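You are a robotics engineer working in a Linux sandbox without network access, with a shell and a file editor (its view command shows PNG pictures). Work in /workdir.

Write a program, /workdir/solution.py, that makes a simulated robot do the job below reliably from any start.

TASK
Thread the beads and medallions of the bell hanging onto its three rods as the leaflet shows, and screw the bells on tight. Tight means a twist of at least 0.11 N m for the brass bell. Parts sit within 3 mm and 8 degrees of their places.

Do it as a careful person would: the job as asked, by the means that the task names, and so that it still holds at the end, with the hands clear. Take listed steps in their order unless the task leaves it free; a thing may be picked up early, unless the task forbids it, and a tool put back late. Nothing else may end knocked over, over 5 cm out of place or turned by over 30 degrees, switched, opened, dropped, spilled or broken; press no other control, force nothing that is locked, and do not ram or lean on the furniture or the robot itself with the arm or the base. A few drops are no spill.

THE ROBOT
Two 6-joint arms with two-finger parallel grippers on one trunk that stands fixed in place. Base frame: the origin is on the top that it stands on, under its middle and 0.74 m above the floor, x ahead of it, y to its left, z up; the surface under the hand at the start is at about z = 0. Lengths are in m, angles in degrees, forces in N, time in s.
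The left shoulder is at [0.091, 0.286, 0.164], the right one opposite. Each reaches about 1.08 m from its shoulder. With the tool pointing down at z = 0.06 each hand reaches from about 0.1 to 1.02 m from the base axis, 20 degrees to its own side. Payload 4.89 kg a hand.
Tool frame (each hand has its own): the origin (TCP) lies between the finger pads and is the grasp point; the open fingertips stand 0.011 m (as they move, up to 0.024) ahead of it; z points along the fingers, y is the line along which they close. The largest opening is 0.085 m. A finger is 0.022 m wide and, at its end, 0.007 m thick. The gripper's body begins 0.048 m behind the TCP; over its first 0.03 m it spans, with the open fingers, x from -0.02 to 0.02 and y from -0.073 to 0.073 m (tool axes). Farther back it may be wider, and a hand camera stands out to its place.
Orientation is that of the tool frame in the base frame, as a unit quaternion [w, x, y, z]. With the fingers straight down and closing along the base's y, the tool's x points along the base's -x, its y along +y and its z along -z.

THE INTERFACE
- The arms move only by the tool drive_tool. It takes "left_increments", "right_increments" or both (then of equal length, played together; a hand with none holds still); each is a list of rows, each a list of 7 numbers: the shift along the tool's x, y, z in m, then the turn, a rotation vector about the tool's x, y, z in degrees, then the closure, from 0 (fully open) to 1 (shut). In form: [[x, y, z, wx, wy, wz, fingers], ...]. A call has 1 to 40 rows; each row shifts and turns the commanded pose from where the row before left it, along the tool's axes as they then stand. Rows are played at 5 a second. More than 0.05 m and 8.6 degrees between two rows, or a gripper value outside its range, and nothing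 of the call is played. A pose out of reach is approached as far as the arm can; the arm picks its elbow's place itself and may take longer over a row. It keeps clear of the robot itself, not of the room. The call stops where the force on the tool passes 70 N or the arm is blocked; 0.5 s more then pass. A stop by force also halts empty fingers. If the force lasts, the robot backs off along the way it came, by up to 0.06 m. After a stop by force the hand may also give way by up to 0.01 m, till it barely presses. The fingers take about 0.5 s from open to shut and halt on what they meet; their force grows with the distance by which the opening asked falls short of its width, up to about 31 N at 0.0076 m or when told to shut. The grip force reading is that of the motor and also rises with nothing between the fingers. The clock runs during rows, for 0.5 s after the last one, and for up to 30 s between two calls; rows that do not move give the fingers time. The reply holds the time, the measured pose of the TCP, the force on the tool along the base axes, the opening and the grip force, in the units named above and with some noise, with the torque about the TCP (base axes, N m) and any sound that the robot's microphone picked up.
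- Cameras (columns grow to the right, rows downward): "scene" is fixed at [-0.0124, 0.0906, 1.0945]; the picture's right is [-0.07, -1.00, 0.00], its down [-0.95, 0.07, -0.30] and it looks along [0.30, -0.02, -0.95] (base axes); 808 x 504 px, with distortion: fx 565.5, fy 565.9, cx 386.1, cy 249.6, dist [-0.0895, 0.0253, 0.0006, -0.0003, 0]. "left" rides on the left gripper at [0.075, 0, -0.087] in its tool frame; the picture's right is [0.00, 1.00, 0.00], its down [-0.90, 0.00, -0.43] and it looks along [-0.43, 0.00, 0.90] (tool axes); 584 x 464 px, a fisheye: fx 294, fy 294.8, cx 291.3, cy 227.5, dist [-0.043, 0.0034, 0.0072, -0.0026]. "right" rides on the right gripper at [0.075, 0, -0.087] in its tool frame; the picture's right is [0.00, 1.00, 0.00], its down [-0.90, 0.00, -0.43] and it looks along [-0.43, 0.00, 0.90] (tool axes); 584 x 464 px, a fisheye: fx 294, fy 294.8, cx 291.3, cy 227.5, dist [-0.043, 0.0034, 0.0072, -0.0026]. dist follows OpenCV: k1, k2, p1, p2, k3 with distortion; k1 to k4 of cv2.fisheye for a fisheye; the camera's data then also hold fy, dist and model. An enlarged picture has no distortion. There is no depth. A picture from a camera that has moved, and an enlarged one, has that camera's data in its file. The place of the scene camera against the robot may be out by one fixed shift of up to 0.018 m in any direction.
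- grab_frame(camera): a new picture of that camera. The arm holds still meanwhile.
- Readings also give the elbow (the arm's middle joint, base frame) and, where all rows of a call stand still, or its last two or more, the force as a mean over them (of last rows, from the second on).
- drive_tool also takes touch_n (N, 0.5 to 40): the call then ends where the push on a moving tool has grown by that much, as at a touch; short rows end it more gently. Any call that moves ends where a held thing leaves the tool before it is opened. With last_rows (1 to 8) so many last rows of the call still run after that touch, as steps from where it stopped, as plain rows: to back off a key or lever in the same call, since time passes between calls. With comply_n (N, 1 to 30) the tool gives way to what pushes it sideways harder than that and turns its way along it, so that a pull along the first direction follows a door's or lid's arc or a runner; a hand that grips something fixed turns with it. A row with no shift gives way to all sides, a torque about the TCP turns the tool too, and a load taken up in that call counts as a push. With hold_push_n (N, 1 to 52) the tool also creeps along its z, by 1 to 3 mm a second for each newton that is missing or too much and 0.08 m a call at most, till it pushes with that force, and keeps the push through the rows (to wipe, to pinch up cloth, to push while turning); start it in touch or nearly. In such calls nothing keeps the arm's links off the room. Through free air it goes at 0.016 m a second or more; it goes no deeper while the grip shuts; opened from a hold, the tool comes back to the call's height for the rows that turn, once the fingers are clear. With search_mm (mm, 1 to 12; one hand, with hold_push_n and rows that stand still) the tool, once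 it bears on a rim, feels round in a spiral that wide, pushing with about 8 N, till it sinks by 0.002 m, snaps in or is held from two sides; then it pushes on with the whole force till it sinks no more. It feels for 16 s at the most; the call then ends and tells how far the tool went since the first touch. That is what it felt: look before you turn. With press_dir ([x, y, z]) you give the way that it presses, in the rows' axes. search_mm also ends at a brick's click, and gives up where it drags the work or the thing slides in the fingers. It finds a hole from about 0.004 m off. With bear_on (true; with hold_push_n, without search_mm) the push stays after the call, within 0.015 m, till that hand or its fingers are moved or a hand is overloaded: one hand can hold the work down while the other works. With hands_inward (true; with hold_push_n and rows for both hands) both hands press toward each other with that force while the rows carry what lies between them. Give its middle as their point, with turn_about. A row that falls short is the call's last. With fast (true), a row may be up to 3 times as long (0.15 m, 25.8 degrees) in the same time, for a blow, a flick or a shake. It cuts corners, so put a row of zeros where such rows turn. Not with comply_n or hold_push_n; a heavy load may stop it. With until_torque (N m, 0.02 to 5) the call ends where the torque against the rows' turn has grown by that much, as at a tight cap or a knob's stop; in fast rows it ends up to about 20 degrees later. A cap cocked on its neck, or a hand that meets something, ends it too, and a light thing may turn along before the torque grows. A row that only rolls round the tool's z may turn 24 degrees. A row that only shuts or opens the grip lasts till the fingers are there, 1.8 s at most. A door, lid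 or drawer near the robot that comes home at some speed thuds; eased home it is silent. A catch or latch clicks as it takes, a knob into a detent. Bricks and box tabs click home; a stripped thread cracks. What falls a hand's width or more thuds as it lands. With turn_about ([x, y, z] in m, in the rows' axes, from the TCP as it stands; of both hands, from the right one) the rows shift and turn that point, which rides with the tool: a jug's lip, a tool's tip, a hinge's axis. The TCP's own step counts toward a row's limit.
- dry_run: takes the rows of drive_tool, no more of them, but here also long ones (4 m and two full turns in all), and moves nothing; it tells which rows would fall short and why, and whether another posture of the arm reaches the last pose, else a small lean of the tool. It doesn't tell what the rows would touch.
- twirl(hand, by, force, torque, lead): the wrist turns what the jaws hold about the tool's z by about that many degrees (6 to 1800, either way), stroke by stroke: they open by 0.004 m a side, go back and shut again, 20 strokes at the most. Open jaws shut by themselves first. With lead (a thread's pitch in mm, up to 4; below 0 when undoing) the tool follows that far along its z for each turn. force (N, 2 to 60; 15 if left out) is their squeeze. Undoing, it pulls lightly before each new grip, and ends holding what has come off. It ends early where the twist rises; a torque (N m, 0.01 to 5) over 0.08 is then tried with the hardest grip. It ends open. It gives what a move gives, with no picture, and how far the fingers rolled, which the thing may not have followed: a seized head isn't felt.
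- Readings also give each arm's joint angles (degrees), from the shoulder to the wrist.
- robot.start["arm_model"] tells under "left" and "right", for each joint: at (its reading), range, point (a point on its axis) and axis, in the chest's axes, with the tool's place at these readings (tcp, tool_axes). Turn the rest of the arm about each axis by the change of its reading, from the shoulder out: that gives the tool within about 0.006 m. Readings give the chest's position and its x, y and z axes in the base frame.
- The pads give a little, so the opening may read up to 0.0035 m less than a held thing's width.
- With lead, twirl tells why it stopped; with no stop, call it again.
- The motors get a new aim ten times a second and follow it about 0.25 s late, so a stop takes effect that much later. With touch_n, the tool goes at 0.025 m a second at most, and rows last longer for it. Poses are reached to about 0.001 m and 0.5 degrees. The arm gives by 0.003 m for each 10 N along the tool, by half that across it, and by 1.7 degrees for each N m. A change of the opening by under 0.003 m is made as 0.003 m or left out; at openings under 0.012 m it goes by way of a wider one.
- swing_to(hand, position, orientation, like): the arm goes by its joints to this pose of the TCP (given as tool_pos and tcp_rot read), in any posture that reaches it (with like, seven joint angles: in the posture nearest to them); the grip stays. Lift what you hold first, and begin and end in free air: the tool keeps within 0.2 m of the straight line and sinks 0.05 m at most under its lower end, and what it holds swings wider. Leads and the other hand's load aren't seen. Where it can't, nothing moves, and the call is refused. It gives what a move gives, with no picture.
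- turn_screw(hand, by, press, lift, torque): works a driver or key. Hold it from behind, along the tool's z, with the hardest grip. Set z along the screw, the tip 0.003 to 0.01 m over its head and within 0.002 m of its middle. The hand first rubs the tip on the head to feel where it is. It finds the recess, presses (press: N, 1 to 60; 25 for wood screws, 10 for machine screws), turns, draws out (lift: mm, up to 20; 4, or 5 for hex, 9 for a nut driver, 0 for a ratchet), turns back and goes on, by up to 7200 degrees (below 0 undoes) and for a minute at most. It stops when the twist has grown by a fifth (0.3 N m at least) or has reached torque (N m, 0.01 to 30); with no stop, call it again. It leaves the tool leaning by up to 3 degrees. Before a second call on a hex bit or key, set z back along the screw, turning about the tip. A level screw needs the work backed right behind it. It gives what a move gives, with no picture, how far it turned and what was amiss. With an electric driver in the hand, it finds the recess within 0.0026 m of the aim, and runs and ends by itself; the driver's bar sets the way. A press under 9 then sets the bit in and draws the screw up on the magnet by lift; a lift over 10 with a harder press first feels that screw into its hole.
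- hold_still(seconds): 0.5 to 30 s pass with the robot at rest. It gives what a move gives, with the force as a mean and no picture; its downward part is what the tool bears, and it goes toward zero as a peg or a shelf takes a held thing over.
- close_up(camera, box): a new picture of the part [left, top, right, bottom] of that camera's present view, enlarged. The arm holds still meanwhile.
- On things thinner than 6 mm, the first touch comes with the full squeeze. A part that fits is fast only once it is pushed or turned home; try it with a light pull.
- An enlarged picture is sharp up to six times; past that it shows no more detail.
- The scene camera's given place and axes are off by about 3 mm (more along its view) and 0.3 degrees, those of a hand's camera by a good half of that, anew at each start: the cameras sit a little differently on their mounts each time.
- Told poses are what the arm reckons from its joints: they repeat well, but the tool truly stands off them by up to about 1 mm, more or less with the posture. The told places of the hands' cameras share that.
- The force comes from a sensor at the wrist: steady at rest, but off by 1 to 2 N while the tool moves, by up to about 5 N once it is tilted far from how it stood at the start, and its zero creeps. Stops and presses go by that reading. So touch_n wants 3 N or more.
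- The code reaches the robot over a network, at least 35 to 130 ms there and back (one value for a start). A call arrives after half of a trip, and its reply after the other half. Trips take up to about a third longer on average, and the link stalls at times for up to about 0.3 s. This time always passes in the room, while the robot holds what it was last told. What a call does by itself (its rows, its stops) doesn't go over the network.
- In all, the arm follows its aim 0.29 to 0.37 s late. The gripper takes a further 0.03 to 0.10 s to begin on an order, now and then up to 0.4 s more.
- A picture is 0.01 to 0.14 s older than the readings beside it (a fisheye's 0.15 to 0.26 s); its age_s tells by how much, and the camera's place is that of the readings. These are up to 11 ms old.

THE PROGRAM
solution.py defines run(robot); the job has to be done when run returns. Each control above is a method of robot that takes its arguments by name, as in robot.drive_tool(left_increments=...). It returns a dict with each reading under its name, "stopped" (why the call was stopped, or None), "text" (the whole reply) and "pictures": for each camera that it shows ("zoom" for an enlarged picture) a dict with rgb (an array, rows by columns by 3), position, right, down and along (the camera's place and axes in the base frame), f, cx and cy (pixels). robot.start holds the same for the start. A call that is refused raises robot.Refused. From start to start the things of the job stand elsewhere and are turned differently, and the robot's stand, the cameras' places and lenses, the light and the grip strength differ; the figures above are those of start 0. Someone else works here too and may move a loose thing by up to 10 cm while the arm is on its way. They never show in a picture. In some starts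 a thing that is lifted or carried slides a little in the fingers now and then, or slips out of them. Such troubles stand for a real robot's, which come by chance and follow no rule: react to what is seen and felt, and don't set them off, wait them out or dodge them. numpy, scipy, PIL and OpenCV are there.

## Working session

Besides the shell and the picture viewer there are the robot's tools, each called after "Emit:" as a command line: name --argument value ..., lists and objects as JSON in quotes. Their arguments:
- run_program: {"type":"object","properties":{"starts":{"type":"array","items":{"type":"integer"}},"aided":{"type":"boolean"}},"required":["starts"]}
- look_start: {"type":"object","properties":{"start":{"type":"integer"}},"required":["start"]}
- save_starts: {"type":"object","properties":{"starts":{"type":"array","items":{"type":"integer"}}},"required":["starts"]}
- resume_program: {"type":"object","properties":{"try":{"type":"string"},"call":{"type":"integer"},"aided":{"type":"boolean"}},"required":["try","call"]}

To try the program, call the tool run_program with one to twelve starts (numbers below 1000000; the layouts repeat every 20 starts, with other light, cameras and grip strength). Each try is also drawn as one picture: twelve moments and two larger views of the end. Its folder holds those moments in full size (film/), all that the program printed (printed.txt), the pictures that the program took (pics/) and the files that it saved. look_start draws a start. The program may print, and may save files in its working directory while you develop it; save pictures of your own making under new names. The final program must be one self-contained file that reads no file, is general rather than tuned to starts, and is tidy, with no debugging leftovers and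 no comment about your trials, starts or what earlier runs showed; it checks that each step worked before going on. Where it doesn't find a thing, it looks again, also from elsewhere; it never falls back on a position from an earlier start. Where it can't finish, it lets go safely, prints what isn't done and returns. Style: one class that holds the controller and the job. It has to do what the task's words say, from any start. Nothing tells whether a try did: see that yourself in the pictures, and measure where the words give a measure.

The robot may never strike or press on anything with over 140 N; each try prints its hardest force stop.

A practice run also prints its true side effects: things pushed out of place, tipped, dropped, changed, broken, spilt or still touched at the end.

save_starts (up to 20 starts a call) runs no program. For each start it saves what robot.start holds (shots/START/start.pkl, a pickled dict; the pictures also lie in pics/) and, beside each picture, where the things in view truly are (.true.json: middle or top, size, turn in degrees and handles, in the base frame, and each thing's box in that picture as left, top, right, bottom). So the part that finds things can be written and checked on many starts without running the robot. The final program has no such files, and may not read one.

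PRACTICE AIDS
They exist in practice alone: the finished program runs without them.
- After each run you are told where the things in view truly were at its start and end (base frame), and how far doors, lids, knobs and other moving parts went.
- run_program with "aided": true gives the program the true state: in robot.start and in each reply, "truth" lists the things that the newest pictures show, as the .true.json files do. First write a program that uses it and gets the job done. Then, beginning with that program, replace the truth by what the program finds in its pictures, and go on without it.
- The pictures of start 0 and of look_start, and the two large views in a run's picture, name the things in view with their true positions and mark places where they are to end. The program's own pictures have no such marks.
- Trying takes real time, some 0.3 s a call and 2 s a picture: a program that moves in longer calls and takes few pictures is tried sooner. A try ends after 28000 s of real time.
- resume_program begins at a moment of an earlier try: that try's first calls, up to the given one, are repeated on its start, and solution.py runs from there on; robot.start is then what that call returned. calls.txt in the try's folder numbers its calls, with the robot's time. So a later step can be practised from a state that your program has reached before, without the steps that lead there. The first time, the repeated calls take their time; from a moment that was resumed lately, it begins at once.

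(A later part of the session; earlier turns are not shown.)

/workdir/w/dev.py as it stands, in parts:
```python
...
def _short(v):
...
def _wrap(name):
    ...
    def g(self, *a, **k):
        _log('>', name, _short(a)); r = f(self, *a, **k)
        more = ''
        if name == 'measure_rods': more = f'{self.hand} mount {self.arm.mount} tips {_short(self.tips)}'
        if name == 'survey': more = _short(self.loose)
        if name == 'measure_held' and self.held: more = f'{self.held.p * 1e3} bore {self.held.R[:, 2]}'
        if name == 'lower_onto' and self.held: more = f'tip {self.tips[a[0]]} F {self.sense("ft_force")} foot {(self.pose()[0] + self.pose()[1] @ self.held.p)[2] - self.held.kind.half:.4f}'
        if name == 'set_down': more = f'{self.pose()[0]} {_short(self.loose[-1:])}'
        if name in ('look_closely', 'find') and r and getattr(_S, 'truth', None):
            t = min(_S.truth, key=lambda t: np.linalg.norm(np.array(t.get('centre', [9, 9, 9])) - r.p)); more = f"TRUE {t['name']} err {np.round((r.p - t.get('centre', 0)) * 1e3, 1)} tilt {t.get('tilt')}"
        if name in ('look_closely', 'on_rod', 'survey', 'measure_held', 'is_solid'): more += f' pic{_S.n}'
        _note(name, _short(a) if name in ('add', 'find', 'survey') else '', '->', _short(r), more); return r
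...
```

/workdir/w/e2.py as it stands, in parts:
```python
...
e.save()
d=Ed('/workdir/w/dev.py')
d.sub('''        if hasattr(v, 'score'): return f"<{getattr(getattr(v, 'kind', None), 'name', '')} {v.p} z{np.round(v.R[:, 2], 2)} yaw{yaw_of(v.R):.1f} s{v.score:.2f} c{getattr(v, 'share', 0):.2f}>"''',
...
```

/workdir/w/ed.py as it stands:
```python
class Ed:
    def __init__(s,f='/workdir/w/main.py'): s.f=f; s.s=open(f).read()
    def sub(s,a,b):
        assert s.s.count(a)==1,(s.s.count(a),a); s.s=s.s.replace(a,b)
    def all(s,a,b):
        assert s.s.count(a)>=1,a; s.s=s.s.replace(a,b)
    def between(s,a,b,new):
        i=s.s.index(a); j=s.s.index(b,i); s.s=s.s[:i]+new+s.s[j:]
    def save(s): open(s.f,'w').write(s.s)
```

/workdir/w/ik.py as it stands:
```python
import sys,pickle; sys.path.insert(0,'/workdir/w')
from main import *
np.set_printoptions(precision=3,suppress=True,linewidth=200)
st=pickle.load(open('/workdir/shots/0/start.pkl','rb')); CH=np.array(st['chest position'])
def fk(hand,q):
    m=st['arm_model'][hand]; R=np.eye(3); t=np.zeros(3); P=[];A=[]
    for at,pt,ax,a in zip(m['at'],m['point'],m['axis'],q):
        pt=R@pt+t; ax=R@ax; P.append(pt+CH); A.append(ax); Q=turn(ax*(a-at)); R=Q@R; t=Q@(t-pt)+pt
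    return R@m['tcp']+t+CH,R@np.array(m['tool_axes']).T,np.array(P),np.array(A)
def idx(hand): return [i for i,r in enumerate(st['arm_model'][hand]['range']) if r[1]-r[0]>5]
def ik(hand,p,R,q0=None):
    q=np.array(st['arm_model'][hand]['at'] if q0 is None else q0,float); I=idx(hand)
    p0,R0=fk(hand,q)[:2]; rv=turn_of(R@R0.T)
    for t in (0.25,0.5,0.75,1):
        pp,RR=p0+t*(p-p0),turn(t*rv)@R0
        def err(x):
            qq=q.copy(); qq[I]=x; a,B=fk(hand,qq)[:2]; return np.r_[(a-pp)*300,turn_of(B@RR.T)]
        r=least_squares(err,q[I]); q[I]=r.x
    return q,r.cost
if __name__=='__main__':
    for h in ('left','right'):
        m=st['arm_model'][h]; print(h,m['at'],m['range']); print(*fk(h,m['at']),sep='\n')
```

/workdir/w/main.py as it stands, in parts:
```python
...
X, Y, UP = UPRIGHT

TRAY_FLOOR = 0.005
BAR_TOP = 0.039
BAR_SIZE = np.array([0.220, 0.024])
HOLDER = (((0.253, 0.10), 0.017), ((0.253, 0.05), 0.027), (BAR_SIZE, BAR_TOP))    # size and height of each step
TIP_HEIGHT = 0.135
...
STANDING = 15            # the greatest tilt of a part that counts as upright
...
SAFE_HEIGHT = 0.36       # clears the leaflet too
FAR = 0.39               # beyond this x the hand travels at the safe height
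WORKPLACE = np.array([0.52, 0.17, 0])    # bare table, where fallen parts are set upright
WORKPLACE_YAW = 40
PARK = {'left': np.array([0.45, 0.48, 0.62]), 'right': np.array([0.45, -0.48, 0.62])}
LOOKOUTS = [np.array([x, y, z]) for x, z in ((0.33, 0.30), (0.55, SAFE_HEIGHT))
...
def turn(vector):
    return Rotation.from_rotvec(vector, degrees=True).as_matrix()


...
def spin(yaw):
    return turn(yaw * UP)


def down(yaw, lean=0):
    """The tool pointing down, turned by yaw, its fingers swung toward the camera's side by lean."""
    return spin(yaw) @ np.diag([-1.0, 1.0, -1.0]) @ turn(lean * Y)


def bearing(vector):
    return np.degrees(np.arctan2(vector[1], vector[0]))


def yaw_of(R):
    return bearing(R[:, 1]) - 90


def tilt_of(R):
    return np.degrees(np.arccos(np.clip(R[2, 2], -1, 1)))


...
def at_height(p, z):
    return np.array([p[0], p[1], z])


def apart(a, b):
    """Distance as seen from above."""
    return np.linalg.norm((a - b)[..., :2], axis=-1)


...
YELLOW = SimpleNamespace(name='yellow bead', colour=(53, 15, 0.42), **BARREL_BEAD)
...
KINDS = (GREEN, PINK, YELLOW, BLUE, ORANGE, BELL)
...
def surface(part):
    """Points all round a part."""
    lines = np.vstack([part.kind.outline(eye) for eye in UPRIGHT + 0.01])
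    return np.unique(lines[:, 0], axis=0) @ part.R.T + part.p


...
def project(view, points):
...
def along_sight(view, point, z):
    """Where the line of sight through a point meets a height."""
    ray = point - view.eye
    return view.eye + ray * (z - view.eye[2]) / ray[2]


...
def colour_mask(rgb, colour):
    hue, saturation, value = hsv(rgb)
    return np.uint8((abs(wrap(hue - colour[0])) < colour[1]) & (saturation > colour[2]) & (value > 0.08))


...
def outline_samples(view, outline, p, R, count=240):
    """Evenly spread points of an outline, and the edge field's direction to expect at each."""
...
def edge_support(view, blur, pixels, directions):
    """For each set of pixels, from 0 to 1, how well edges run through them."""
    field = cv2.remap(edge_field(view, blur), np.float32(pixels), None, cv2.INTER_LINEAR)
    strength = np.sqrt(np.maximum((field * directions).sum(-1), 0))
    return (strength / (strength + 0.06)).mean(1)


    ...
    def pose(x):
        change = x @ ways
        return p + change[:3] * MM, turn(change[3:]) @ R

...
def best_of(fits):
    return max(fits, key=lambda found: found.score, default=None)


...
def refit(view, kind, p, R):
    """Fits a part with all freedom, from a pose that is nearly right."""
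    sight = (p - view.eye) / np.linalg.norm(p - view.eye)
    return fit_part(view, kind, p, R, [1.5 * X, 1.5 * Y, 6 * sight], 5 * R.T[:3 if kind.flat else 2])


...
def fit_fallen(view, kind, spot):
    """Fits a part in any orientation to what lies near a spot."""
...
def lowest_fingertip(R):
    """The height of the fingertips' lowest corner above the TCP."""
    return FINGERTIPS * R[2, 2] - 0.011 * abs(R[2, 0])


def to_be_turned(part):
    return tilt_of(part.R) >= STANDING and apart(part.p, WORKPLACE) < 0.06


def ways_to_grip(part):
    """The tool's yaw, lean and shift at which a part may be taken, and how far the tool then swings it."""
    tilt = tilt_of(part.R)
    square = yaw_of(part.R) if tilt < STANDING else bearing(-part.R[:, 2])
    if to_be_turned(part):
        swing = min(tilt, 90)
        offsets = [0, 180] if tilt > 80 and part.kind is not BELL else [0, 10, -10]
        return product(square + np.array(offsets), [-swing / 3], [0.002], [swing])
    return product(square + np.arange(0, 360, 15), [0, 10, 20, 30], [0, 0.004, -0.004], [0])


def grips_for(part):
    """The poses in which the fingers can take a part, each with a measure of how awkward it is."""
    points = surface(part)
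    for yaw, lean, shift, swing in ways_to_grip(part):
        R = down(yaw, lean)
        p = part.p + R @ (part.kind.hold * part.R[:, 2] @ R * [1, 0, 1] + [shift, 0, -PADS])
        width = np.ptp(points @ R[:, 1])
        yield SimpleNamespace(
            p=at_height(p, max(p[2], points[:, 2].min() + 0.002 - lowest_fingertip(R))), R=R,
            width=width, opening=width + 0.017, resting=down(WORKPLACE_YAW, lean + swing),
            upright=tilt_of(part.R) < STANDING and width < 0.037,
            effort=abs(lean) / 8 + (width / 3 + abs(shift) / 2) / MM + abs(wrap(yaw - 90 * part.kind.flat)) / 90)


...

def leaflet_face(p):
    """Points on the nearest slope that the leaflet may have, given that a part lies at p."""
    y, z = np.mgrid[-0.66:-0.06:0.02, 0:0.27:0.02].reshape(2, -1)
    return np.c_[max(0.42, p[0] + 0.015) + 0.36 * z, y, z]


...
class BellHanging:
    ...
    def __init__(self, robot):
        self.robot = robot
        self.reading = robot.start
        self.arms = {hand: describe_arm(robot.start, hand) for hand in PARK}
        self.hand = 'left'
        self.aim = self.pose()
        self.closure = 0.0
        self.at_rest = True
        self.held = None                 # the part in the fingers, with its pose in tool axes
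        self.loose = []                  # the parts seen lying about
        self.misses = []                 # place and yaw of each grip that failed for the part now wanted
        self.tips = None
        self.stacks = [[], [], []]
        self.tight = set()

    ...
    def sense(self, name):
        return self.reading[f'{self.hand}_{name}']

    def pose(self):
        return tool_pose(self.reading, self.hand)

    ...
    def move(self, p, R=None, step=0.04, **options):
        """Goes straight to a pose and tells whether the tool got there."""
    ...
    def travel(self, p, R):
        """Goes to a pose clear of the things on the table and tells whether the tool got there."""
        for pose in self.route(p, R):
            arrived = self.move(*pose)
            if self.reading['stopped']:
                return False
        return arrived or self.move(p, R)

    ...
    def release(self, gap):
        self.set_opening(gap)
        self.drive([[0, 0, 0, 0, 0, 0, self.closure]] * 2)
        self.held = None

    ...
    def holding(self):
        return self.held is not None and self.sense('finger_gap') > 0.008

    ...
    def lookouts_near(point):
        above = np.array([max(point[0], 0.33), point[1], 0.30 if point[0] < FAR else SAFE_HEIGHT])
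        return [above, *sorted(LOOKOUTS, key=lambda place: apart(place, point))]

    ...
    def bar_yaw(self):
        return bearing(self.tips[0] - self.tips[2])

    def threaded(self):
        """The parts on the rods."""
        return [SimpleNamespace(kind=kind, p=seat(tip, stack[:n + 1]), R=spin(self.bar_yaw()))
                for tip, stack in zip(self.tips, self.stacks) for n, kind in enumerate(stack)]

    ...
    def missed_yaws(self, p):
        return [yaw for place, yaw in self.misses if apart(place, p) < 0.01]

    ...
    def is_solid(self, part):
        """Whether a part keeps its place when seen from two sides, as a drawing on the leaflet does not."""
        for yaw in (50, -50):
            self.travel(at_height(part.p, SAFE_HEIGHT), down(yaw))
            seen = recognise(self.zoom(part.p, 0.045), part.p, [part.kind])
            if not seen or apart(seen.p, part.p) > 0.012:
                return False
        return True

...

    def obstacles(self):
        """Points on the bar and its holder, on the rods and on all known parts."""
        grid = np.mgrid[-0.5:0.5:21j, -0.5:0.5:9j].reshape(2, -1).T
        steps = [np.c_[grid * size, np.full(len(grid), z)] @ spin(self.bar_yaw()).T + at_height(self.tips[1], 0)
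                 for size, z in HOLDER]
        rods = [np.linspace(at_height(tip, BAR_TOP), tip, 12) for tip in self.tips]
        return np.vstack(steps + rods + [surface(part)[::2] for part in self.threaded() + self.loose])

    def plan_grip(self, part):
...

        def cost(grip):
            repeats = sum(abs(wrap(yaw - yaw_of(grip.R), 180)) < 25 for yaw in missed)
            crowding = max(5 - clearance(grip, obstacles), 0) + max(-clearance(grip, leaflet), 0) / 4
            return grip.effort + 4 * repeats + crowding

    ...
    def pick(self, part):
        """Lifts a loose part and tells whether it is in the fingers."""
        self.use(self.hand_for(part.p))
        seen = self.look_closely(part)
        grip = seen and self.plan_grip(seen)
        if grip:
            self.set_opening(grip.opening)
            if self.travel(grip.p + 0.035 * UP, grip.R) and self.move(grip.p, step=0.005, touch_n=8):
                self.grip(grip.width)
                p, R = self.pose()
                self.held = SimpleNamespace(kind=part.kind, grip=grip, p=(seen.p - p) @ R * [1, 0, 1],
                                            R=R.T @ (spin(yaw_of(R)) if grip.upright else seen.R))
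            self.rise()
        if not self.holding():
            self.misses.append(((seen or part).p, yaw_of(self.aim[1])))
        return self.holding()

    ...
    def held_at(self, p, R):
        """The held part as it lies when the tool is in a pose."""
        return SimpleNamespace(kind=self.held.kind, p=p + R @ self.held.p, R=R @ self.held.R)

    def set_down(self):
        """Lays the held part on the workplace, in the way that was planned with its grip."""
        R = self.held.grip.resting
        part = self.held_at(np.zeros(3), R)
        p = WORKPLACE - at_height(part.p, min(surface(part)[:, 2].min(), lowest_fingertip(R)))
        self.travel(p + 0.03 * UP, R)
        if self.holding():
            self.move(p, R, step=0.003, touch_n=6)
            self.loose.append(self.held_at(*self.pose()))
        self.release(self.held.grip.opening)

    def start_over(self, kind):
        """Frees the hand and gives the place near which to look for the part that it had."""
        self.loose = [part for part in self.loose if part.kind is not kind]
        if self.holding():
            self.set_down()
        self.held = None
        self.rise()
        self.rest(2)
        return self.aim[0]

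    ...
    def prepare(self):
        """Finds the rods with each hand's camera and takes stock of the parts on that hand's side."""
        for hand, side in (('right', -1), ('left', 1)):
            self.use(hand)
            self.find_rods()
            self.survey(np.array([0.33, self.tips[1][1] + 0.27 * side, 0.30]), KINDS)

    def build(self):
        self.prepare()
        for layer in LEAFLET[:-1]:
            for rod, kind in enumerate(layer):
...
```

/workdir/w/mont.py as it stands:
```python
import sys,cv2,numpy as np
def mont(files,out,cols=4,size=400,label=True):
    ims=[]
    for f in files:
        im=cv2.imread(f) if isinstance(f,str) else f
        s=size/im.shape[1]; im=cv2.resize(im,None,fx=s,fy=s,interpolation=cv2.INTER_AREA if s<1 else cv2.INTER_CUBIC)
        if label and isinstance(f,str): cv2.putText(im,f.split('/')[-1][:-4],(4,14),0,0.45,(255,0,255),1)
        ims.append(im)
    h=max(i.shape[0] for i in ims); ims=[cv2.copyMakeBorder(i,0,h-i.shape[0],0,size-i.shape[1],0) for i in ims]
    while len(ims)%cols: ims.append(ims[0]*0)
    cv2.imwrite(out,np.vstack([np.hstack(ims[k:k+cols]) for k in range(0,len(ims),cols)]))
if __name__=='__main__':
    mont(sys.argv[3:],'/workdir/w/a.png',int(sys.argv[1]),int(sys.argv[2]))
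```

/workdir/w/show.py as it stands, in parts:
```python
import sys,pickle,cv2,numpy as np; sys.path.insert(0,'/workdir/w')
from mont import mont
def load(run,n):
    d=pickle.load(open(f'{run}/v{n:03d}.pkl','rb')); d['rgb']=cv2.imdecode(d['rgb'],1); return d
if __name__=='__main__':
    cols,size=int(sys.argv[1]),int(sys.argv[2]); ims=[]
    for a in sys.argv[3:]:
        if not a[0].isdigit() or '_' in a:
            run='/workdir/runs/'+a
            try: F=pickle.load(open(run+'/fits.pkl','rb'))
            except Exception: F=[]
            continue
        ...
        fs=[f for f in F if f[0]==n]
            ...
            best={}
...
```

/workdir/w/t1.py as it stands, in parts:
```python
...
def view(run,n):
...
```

```bash
cd /workdir && cat > w/t11.py <<'EOF'
from ik import *
def ext(hand,p,R,q0=None):
    q,c=ik(hand,p,R,q0); t,Rr,P,A=fk(hand,q)
    S=np.array([P[4],P[5],t-0.245*Rr[:,2],t-0.28*Rr[:,2]]); r=np.array([.07,.06,.05,.042])
    return q,c,(S[:,0]+r).max(),(S[:,2]-r).min(),(S[:,1]-r).min()
for hand in ('left','right'):
  for p in ([.55,-.09,.36],[.55,.17,.36],[.55,.45,.36],[.55,-.35,.36],[.55,-.62,.36],[.45,.48,.62],[.45,-.48,.62]):
    if (p[1]>-.08)==(hand=='left'):
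        q,c,x,z,y=ext(hand,np.array(p),down(0)); print(hand,p,'maxx %.3f miny %.2f'%(x,y),q,'%.2f'%c)
for W in ([.45,.17],[.47,.17],[.47,.10],[.50,.10]):
  print(W)
  for yaw in (60,75,90,105,-90,-105):
    R=down(yaw,60); q,c,x,z,y=ext('left',np.r_[W,.02],R); print('   set',yaw,'maxx %.3f minz %.3f'%(x,z),q,'%.2f'%c)
  print('   pick',[ (yaw,)+tuple(np.round(ext('left',np.r_[W,.028],down(yaw,-30))[1:4],2)) for yaw in range(-180,180,45)])
EOF
cd w && python3 t11.py | sed 's/np.float64//g'; cd ..; python3 - <<'EOF'
import json,glob
T=json.load(open(glob.glob('/workdir/shots/0/pics/*scene.true.json')[0]))
T=T if isinstance(T,list) else T.get('things',T)
for t in T:
    if 'tray' in t['name']: print(t)
EOF
python3 w/show.py 4 400 017_start3 140 141 148 153 017_start2 54r 85 88r 017_start4 103r
```

```text
left [0.55, 0.17, 0.36] maxx 0.600 miny 0.12 [12.94   5.658  0.    82.126 87.776 89.997 12.936] 0.00
left [0.55, 0.45, 0.36] maxx 0.600 miny 0.36 [-19.337  -2.624   0.     90.647  88.014  89.997 -19.341] 0.00
left [0.45, 0.48, 0.62] maxx 0.500 miny 0.37 [-28.591  -1.326   0.     47.125  45.79   89.997 -28.595] 0.00
right [0.55, -0.09, 0.36] maxx 0.600 miny -0.31 [20.842 11.387  0.    75.479 86.855 89.999 20.844] 0.00
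right [0.55, -0.35, 0.36] maxx 0.600 miny -0.53 [-7.589 -2.065  0.    90.114 88.037 89.999 -7.586] 0.00
right [0.55, -0.62, 0.36] maxx 0.600 miny -0.73 [-36.883   2.725   0.     85.294  88.008  89.999 -36.881] 0.00
right [0.45, -0.48, 0.62] maxx 0.500 miny -0.61 [-28.615  -1.357   0.     47.189  45.821  89.999 -28.613] 0.00
[0.45, 0.17]
   set 60 maxx 0.613 minz 0.093 [ -7.673  27.542   0.    119.03   99.933  46.722  32.921] 0.00
   set 75 maxx 0.555 minz 0.093 [-11.334  23.854   0.    129.639 115.946  39.086  45.285] 0.00
   set 90 maxx 0.500 minz 0.093 [-14.058  22.847   0.    140.678 140.7    32.845  63.394] 0.00
   set 105 maxx 0.445 minz 0.072 [-15.202  29.586   0.    150.19  179.419  29.996  89.593] 0.00
   set -90 maxx 0.541 minz 0.093 [ 36.849  36.933   0.    100.914  91.748 133.868 -33.714] 0.00
   set -105 maxx 0.484 minz 0.093 [ 39.676  33.798   0.    110.293 108.209 141.9   -47.425] 0.00
   pick [(-180, (0.0), (0.63), (0.19)), (-135, (0.0), (0.59), (0.19)), (-90, (0.0), (0.5), (0.17)), (-45, (0.0), (0.41), (0.13)), (0, (0.0), (0.38), (0.12)), (45, (0.0), (0.41), (0.15)), (90, (0.0), (0.5), (0.19)), (135, (0.0), (0.59), (0.19))]
[0.47, 0.17]
   set 60 maxx 0.633 minz 0.093 [ -7.367  29.304   0.    115.713  98.576  46.501  33.21 ] 0.00
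   set 75 maxx 0.575 minz 0.093 [-10.83   25.549   0.    126.487 114.986  38.78   45.923] 0.00
   set 90 maxx 0.520 minz 0.093 [-13.342  24.422   0.    137.615 140.243  32.574  64.62 ] 0.00
   set 105 maxx 0.465 minz 0.069 [-14.296  30.431   0.    146.997 178.638  30.002  91.403] 0.00
   set -90 maxx 0.557 minz 0.093 [ 35.708  38.186   0.     98.643  91.506 134.684 -34.827] 0.00
   set -105 maxx 0.500 minz 0.093 [ 38.372  34.963   0.    108.408 108.866 142.651 -49.166] 0.00
   pick [(-180, (0.0), (0.65), (0.19)), (-135, (0.0), (0.61), (0.19)), (-90, (0.0), (0.52), (0.17)), (-45, (0.0), (0.43), (0.13)), (0, (0.0), (0.4), (0.12)), (45, (0.0), (0.43), (0.15)), (90, (0.0), (0.52), (0.19)), (135, (0.0), (0.61), (0.19))]
[0.47, 0.1]
   set 60 maxx 0.633 minz 0.093 [  0.506  30.833   0.    114.671 105.038  41.075  41.471] 0.00
   set 75 maxx 0.575 minz 0.093 [ -2.031  28.045   0.    126.143 127.281  34.096  58.503] 0.00
   set 90 maxx 0.520 minz 0.081 [ -3.314  29.962   0.    136.607 160.844  30.16   83.39 ] 0.00
   set 105 maxx 0.465 minz 0.036 [ -2.659  38.152   0.    142.803 201.263  32.215 113.629] 0.00
   set -90 maxx 0.573 minz 0.093 [ 40.721  43.598   0.     87.143  82.238 131.021 -30.155] 0.00
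   set -105 maxx 0.517 minz 0.093 [ 43.518  39.832   0.     96.928  97.16  139.547 -42.623] 0.00
   pick [(-180, (0.0), (0.65), (0.19)), (-135, (0.0), (0.61), (0.19)), (-90, (0.0), (0.52), (0.16)), (-45, (0.0), (0.43), (0.12)), (0, (0.0), (0.4), (0.12)), (45, (0.0), (0.45), (0.16)), (90, (0.0), (0.53), (0.19)), (135, (0.0), (0.61), (0.19))]
[0.5, 0.1]
   set 60 maxx 0.663 minz 0.093 [  0.479  33.378   0.    109.608 102.496  41.093  41.439] 0.00
   set 75 maxx 0.605 minz 0.093 [ -1.907  30.308   0.    121.336 124.9    34.04   58.701] 0.00
   set 90 maxx 0.550 minz 0.080 [ -3.084  31.566   0.    131.945 158.179  30.138  83.845] 0.00
   set 105 maxx 0.495 minz 0.036 [ -2.449  38.396   0.    138.284 197.299  32.288 113.997] 0.00
   set -90 maxx 0.598 minz 0.093 [ 39.066  45.553   0.     83.468  81.503 132.251 -31.637] 0.00
   set -105 maxx 0.541 minz 0.093 [ 41.662  41.55    0.     93.955  97.638 140.708 -44.882] 0.00
   pick [(-180, (0.0), (0.68), (0.19)), (-135, (0.0), (0.64), (0.19)), (-90, (0.0), (0.55), (0.16)), (-45, (0.0), (0.46), (0.12)), (0, (0.0), (0.43), (0.12)), (45, (0.0), (0.47), (0.16)), (90, (0.0), (0.56), (0.19)), (135, (0.0), (0.64), (0.19))]
{'name': 'bead tray', 'centre': [0.316, 0.204, 0.007], 'size': [0.21, 0.18, 0.014], 'yaw': -90.0, 'tilt': 0, 'foot_top_z': [0.0, 0.014], 'box': [261, 215, 369, 308]}
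```

View /workdir/w/a.png

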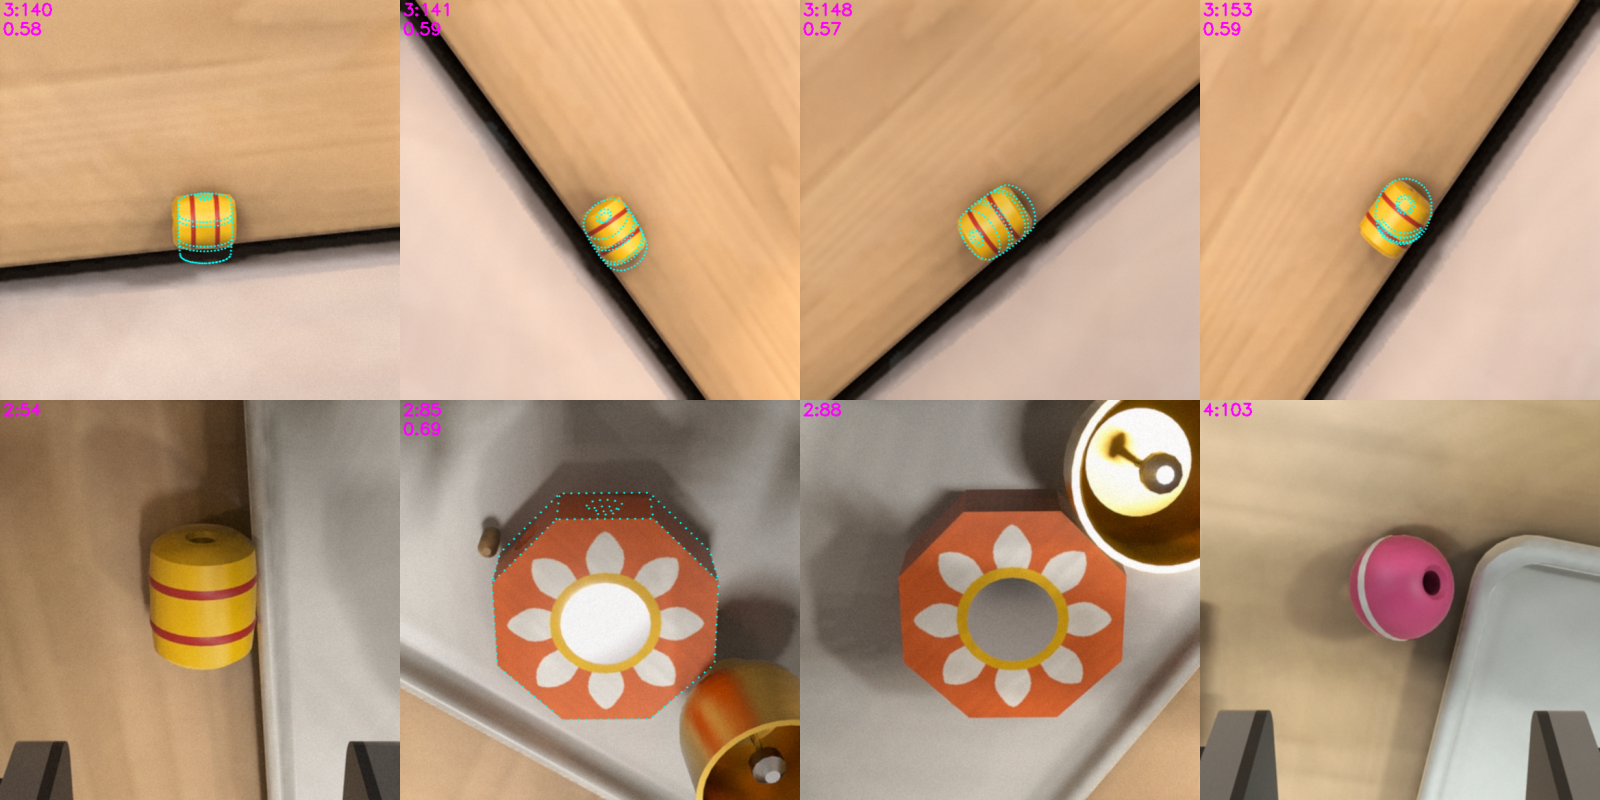

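```bash
cd /workdir && cat > w/e3.py <<'EOF'
import sys; sys.path.insert(0,'w')
from ed import Ed
e=Ed()
e.sub("TRAY_FLOOR = 0.005\n","TRAY_FLOOR = 0.005\nTRAY_RIM = 0.014\nTRAY_SIZE = np.array([0.21, 0.18])\n")
e.sub("WORKPLACE = np.array([0.52, 0.17, 0])    # bare table, where fallen parts are set upright\nWORKPLACE_YAW = 40\n",
"WALL = 0.675             # the least x of the wall behind the table\nWORKPLACE = np.array([0.47, 0.17, 0])    # bare table, where fallen parts are set upright\nWORKPLACE_YAW = 75       # a tool that leans there keeps its wrist off the wall\n")
e.sub("apart(part.p, WORKPLACE) < 0.06","apart(part.p, WORKPLACE) < 0.035")
e.sub("[0, 10, 20, 30], [0, 0.004","[0, 10, 20, 30, -20], [0, 0.004")
e.sub("upright=tilt_of(part.R) < STANDING and width < 0.037,","upright=tilt_of(part.R) < STANDING and width < 0.037 and lean >= 0,")
e.sub("effort=abs(lean) / 8 +","effort=max(lean / 8, -lean / 4) +")
e.sub('''def leaflet_face(p):''','''def tray_around(parts):
    """Points on the pegs and the rim of the tray that some parts fill."""
    pegs = np.array([at_height(part.p, TRAY_FLOOR + 0.005) for part in parts])
    middle = pegs.mean(0)
    axes = spin(bearing(np.linalg.svd(pegs - middle)[2][0]))
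    square = np.mgrid[-0.5:0.5:31j, -0.5:0.5:31j].reshape(2, -1).T
    edge = square[abs(square).max(1) > 0.499]
    rim = np.vstack([edge * TRAY_SIZE, edge * (TRAY_SIZE - 0.01)]) @ axes[:, :2].T + at_height(middle, TRAY_RIM)
    return np.vstack([pegs, rim])


def wall_behind(p):
    """Points on the nearest place that the wall may have, given that a part lies at p."""
    y, z = np.mgrid[-0.2:0.2:0.015, 0:0.45:0.015].reshape(2, -1)
    return np.c_[np.full_like(y, max(WALL, p[0] + 0.014)), p[1] + y, z]


def leaflet_behind(p):''')
e.sub("        self.tips = None\n","        self.trays = []\n        self.tips = None\n")
e.sub('''        above = np.array([max(point[0], 0.33), point[1], 0.30 if point[0] < FAR else SAFE_HEIGHT])
''','''        above = np.r_[np.clip(point[:2], [0.33, -0.62], [0.55, 0.62]), 0.30 if point[0] < FAR else SAFE_HEIGHT]
''')
e.sub("            self.travel(at_height(part.p, SAFE_HEIGHT), down(yaw))\n","            self.travel(self.lookouts_near(part.p)[0], down(yaw))\n")
e.between("    def obstacles(self):","        def cost(grip):",'''    def obstacles_near(self, p):
        """Points on the holder, the rods, the trays, the wall and the known parts around a part at p."""
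        grid = np.mgrid[-0.5:0.5:21j, -0.5:0.5:9j].reshape(2, -1).T
        axes = spin(self.bar_yaw())
        holder = [grid * size @ axes[:, :2].T + at_height(self.tips[1], z) for size, z in HOLDER]
        rods = [np.linspace(at_height(tip, BAR_TOP), tip, 12) for tip in self.tips]
        parts = [surface(part)[::2] for part in self.threaded() + self.loose]
        points = np.vstack([*holder, *rods, *parts, *self.trays, wall_behind(p)])
        return points[(apart(points, p) > 0.008) & (apart(points, p) < 0.22)]

    def plan_grip(self, part):
        """The handiest grip on a part that the arm reaches without hitting anything, or None."""
        obstacles, leaflet, missed = self.obstacles_near(part.p), leaflet_behind(part.p), self.missed_yaws(part.p)

''')
e.sub('''                self.grip(grip.width)
                p, R = self.pose()
                self.held = SimpleNamespace(kind=part.kind, grip=grip, p=(seen.p - p) @ R * [1, 0, 1],
                                            R=R.T @ (spin(yaw_of(R)) if grip.upright else seen.R))
''','''                self.grip(grip.width)
                p, R = self.pose()
                self.held = SimpleNamespace(kind=part.kind, grip=grip, p=(seen.p - p) @ R * [1, 0, 1],
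                                            R=R.T @ (spin(yaw_of(R)) if grip.upright else seen.R))
                if self.sense('finger_gap') > grip.width + 0.003:
                    self.release(grip.opening)
''')
e.between("    def set_down(self):","    def start_over(",'''    def set_down(self):
        """Lays the held part on the workplace as planned with its grip, or else back where it was taken."""
        grip = self.held.grip
        part = self.held_at(np.zeros(3), grip.resting)
        lowest = min(surface(part)[:, 2].min(), lowest_fingertip(grip.resting))
        for p, R in ((WORKPLACE - at_height(part.p, lowest), grip.resting), (grip.p, grip.R)):
            if self.holding() and self.travel(p + 0.03 * UP, R):
                self.move(p, step=0.003, touch_n=6)
                self.loose.append(self.held_at(*self.pose()))
                break
        self.release(grip.opening)

''')
e.sub('''0.27 * side, 0.30]), KINDS)
''','''0.27 * side, 0.30]), KINDS)
            parts = [part for part in self.loose if side * (part.p[1] - self.tips[1][1]) > 0]
            if len(parts) == 6:
                self.trays.append(tray_around(parts))
''')
e.save()
d=Ed('/workdir/w/dev.py')
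d.sub("more = _short(self.loose)","more = _short([p for p in self.loose if len(a[1]) > 1 or p.kind is a[1][0]])")
d.save()
EOF
python3 w/e3.py && cat > w/t12.py <<'EOF'
import sys; sys.path.insert(0,'w')
from cases import *
import main
for n in (140,141,147,148,153,158):
    v,d=view('017_start3',n); c=np.array([0.671,0.129,0.011]); kind=YELLOW
    spot=along_sight(v,c,0.016)+[0.002,0.002,0]
    t=time.time(); part=fit_fallen(v,kind,spot); print(n,(part.p-c)*1e3,round(tilt_of(part.R)),round(part.score,2),round(part.share,2),round(time.time()-t,1),end=' | ')
    best=best_of(refit(v,kind,c,spin(y)@turn(90*X)) for y in (-15,0,15)); print((best.p-c)*1e3,round(tilt_of(best.R)),round(best.score,2),round(best.share,2))
EOF
python3 w/t12.py
```

```text
140 [ 1.5 -1.1 14.1] 94 0.58 0.61 0.8 | [ 1.5 -1.3  2.5] 89 0.79 0.76
141 [-1.   1.8  9.8] 51 0.59 0.68 0.8 | [0.  0.  1.8] 89 0.76 0.75
147 [ 1.1  0.8 13.5] 98 0.57 0.59 0.8 | [ 0.4 -0.   2.1] 88 0.8 0.76
148 [ 0.5  0.9 14.8] 99 0.58 0.59 0.7 | [-0.1  0.1  2.5] 88 0.8 0.76
153 [0.2 6.3 5.9] 20 0.59 0.69 0.8 | [0.8 0.3 1.7] 89 0.77 0.75
158 [-0.2  4.1  4.6] 13 0.56 0.71 0.8 | [0.4 0.  2.9] 88 0.8 0.75
```

```bash
cd /workdir && python3 w/t4.py f | tail -32; cat > w/e4.py <<'EOF'
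import sys; sys.path.insert(0,'w')
from ed import Ed
e=Ed()
e.between('''    steps = (project(view, spot + shifts)''','''    tilts = range''','''    middles = project(view, spot + shifts)[:, None]
    coloured = np.float32(colour_mask(view.rgb * view.gain, kind.colour))

    def placed(R):
        points, directions = outline_samples(view, kind.outline, spot, R, 100)
        pixels = project(view, points @ R.T + spot) - project(view, spot)
        merit = edge_support(view, 5, middles + pixels, directions)
        merit += 0.3 * cv2.remap(coloured, np.float32(middles + 0.8 * pixels), None, cv2.INTER_NEAREST).mean(1)
        return SimpleNamespace(p=spot + shifts[merit.argmax()], R=R, score=merit.max())

''')
e.save()
EOF
python3 w/e4.py; python3 w/t12.py; python3 w/t4.py f | tail -32
```

```text
hole 015_start4 72 near [10. 10. 10. 10. 10. 10. 10. 10.] tilt 90 yaw -90.0 bore -90
hole 015_start7 69 near [10. 10. 10. 10. 10. 10. 10. 10.] tilt 90 yaw -20.0 bore -20
015_start1 61 far blue medallion blue medallion [-534.  217.  -11.] -1 90 0 0
015_start1 70 far blue medallion blue medallion [ 3.  -0.4 -3.2] 76 90 0.77 0.47
015_start12 55 near yellow bead yellow bead [-1.7  0.8  3. ] 89 88 0.78 0.41
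015_start12 75 far blue medallion blue medallion [ 2.4  1.5 -3. ] 74 90 0.8 0.48
015_start2 67 far blue medallion blue medallion [-294.  295.  -71.] -1 0 0 0
015_start2 68 near blue medallion blue medallion [-294.  295.  -71.] -1 0 0 0
015_start5 69 far orange medallion orange medallion [-1.2  0.1  0.9] 90 90 0.6 0.88
015_start5 74 far blue medallion blue medallion [ 1.8  0.1 -0.9] 72 90 0.76 0.46
015_start6 81 far yellow bead yellow bead [ 2.4 -1.5 10.4] 40 88 0.62 0.72
015_start6 89 near yellow bead yellow bead [ 1.5 -0.8 -3.5] 87 88 0.73 0.75
015_start7 68 far orange medallion orange medallion [-0.2 -0.6  5.7] 72 90 0.58 0.37
015_start7 69 near orange medallion orange medallion [ 2.  -1.  -1.5] 74 90 0.54 0.42
015_start7 102 near bell bell [-0.4 -0.8  3.7] 179 180 0.71 0.98
015_start9 61 far blue medallion blue medallion [-1.6 -0.8  6.9] 86 65 0.76 0.58
015_start9 84 far yellow bead bell [-24.5  -4.    7. ] 0 88 0.88 0.77
015_start9 85 near yellow bead yellow bead [-309.  273.  -16.] -1 88 0 0
015_start9 96 far bell bell [-0.5  0.4  1. ] 81 60 0.69 0.9
far green bead 8 err [-0.1  0.1  2. ] sd [1.  1.4 5.7] tilt err 2.4 score 0.76 0.84 share 0.70 dt 0.6
far pink bead 5 err [-0.3 -0.1  0.3] sd [0.4 0.3 1.9] tilt err 0.9 score 0.75 0.79 share 0.75 dt 1.8
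far yellow bead 18 err [-0.5 -0.2  1.1] sd [1.  0.7 1.6] tilt err 0.7 score 0.75 0.79 share 0.66 dt 1.5
far blue medallion 8 err [-0.4 -0.1  0.8] sd [1.2 0.6 1.1] tilt err 3.7 score 0.76 0.79 share 0.43 dt 2.4
far orange medallion 3 err [ 0.5 -0.1  3.1] sd [0.3 0.6 4.9] tilt err 3.9 score 0.70 0.71 share 0.48 dt 1.9
far bell 22 err [-0.  -0.2  1. ] sd [0.9 0.8 2.4] tilt err 2.3 score 0.68 0.77 share 0.50 dt 2.2
near green bead 6 err [ 0.2  0.3 -1. ] sd [0.6 0.3 0.8] tilt err 0.8 score 0.70 0.77 share 0.78 dt 0.5
near pink bead 3 err [-0.5  0.3 -0.8] sd [0.6 0.3 1. ] tilt err 0.8 score 0.73 0.73 share 0.90 dt 0.8
near yellow bead 14 err [-0.5  0.1  0.4] sd [0.7 0.5 0.4] tilt err 0.2 score 0.73 0.78 share 0.34 dt 0.5
near blue medallion 5 err [-0.7  0.3  0.8] sd [0.5 0.6 0.3] tilt err 0.2 score 0.75 0.78 share 0.46 dt 1.4
near orange medallion 2 err [-0.4 -0.4  0.5] sd [0.4 0.1 0.5] tilt err 0.2 score 0.71 0.73 share 0.76 dt 1.6
near bell 19 err [-0.3 -0.1  1. ] sd [0.5 0.5 1. ] tilt err 0.9 score 0.66 0.75 share 0.73 dt 1.3
130 17
140 [ 1.5 -1.1 14.1] 94 0.58 0.61 0.7 | [ 1.5 -1.3  2.5] 89 0.79 0.76
141 [-1.   1.7  9.8] 50 0.58 0.68 0.7 | [0.  0.  1.8] 89 0.76 0.75
147 [ 1.1  0.8 13.5] 98 0.57 0.59 0.7 | [ 0.4 -0.   2.1] 88 0.8 0.76
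148 [ 0.5  0.9 14.8] 99 0.58 0.59 0.7 | [-0.1  0.1  2.5] 88 0.8 0.76
153 [0.4 1.2 4.8] 91 0.76 0.73 0.8 | [0.8 0.3 1.7] 89 0.77 0.75
158 [-0.   3.9  4.2] 13 0.55 0.72 0.8 | [0.4 0.  2.9] 88 0.8 0.75
hole 015_start5 75 near [10. 10. 10. 10. 10. 10. 10. 10.] tilt 90 yaw -135.0 bore 90
hole 015_start4 72 near [10. 10. 10. 10. 10. 10. 10. 10.] tilt 90 yaw -90.0 bore -90
hole 015_start7 69 near [10. 10. 10. 10. 10. 10. 10. 10.] tilt 90 yaw -20.0 bore -20
015_start1 61 far blue medallion blue medallion [-534.  217.  -11.] -1 90 0 0
015_start1 70 far blue medallion blue medallion [ 3.  -0.4 -3.2] 76 90 0.77 0.47
015_start12 55 near yellow bead yellow bead [-1.7  0.8  3. ] 89 88 0.78 0.41
015_start12 75 far blue medallion blue medallion [ 2.4  1.5 -3. ] 74 90 0.8 0.48
015_start2 67 far blue medallion blue medallion [-294.  295.  -71.] -1 0 0 0
015_start2 68 near blue medallion blue medallion [-294.  295.  -71.] -1 0 0 0
015_start5 69 far orange medallion orange medallion [-1.2  0.1  0.9] 90 90 0.6 0.88
015_start5 74 far blue medallion blue medallion [ 1.7  0.2 -0.7] 73 90 0.76 0.46
015_start6 62 near green bead green bead [ 1.2  1.1 -3.7] 64 63 0.69 0.78
015_start6 81 far yellow bead yellow bead [ 2.9 -1.1  8.2] 44 88 0.62 0.72
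015_start7 68 far orange medallion orange medallion [ 1.2 -1.3  2. ] 75 90 0.57 0.38
015_start7 69 near orange medallion orange medallion [ 1.8 -0.7 -0.4] 73 90 0.57 0.43
015_start7 102 near bell bell [-0.4 -0.8  3.7] 179 180 0.71 0.98
015_start9 61 far blue medallion blue medallion [-1.6 -0.9  7.6] 86 65 0.76 0.58
015_start9 84 far yellow bead bell [-24.5  -4.    7. ] 0 88 0.88 0.77
015_start9 85 near yellow bead yellow bead [-309.  273.  -16.] -1 88 0 0
far green bead 8 err [-0.1  0.1  2.3] sd [1.  1.4 5.5] tilt err 2.1 score 0.76 0.84 share 0.70 dt 0.6
far pink bead 5 err [-0.3 -0.1  0.1] sd [0.4 0.3 1.8] tilt err 0.5 score 0.75 0.79 share 0.75 dt 2.1
far yellow bead 18 err [-0.5 -0.1  1.1] sd [1.  0.7 1.7] tilt err 0.7 score 0.75 0.79 share 0.66 dt 1.6
far blue medallion 8 err [-0.4 -0.1  0.7] sd [1.2 0.6 1.2] tilt err 4.1 score 0.76 0.79 share 0.43 dt 2.8
far orange medallion 3 err [ 0.5 -0.1  3.1] sd [0.3 0.6 4.9] tilt err 3.9 score 0.70 0.71 share 0.48 dt 2.2
far bell 23 err [-0.1 -0.1  0.6] sd [0.8 0.8 2.1] tilt err 2.1 score 0.68 0.76 share 0.50 dt 2.5
near green bead 5 err [ 0.   0.2 -0.7] sd [0.5 0.3 0.6] tilt err 0.9 score 0.76 0.78 share 0.79 dt 0.4
near pink bead 3 err [-0.5  0.3 -0.7] sd [0.6 0.3 0.9] tilt err 0.9 score 0.73 0.73 share 0.90 dt 0.8
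near yellow bead 15 err [-0.4  0.   0.2] sd [0.8 0.5 1. ] tilt err 0.5 score 0.73 0.78 share 0.34 dt 0.6
near blue medallion 5 err [-0.7  0.3  0.8] sd [0.5 0.6 0.3] tilt err 0.2 score 0.75 0.78 share 0.46 dt 1.6
near orange medallion 2 err [-0.4 -0.4  0.5] sd [0.4 0.1 0.5] tilt err 0.2 score 0.71 0.73 share 0.76 dt 1.9
near bell 19 err [-0.3 -0.1  0.9] sd [0.5 0.5 1. ] tilt err 0.9 score 0.66 0.75 share 0.73 dt 1.5
130 16
```

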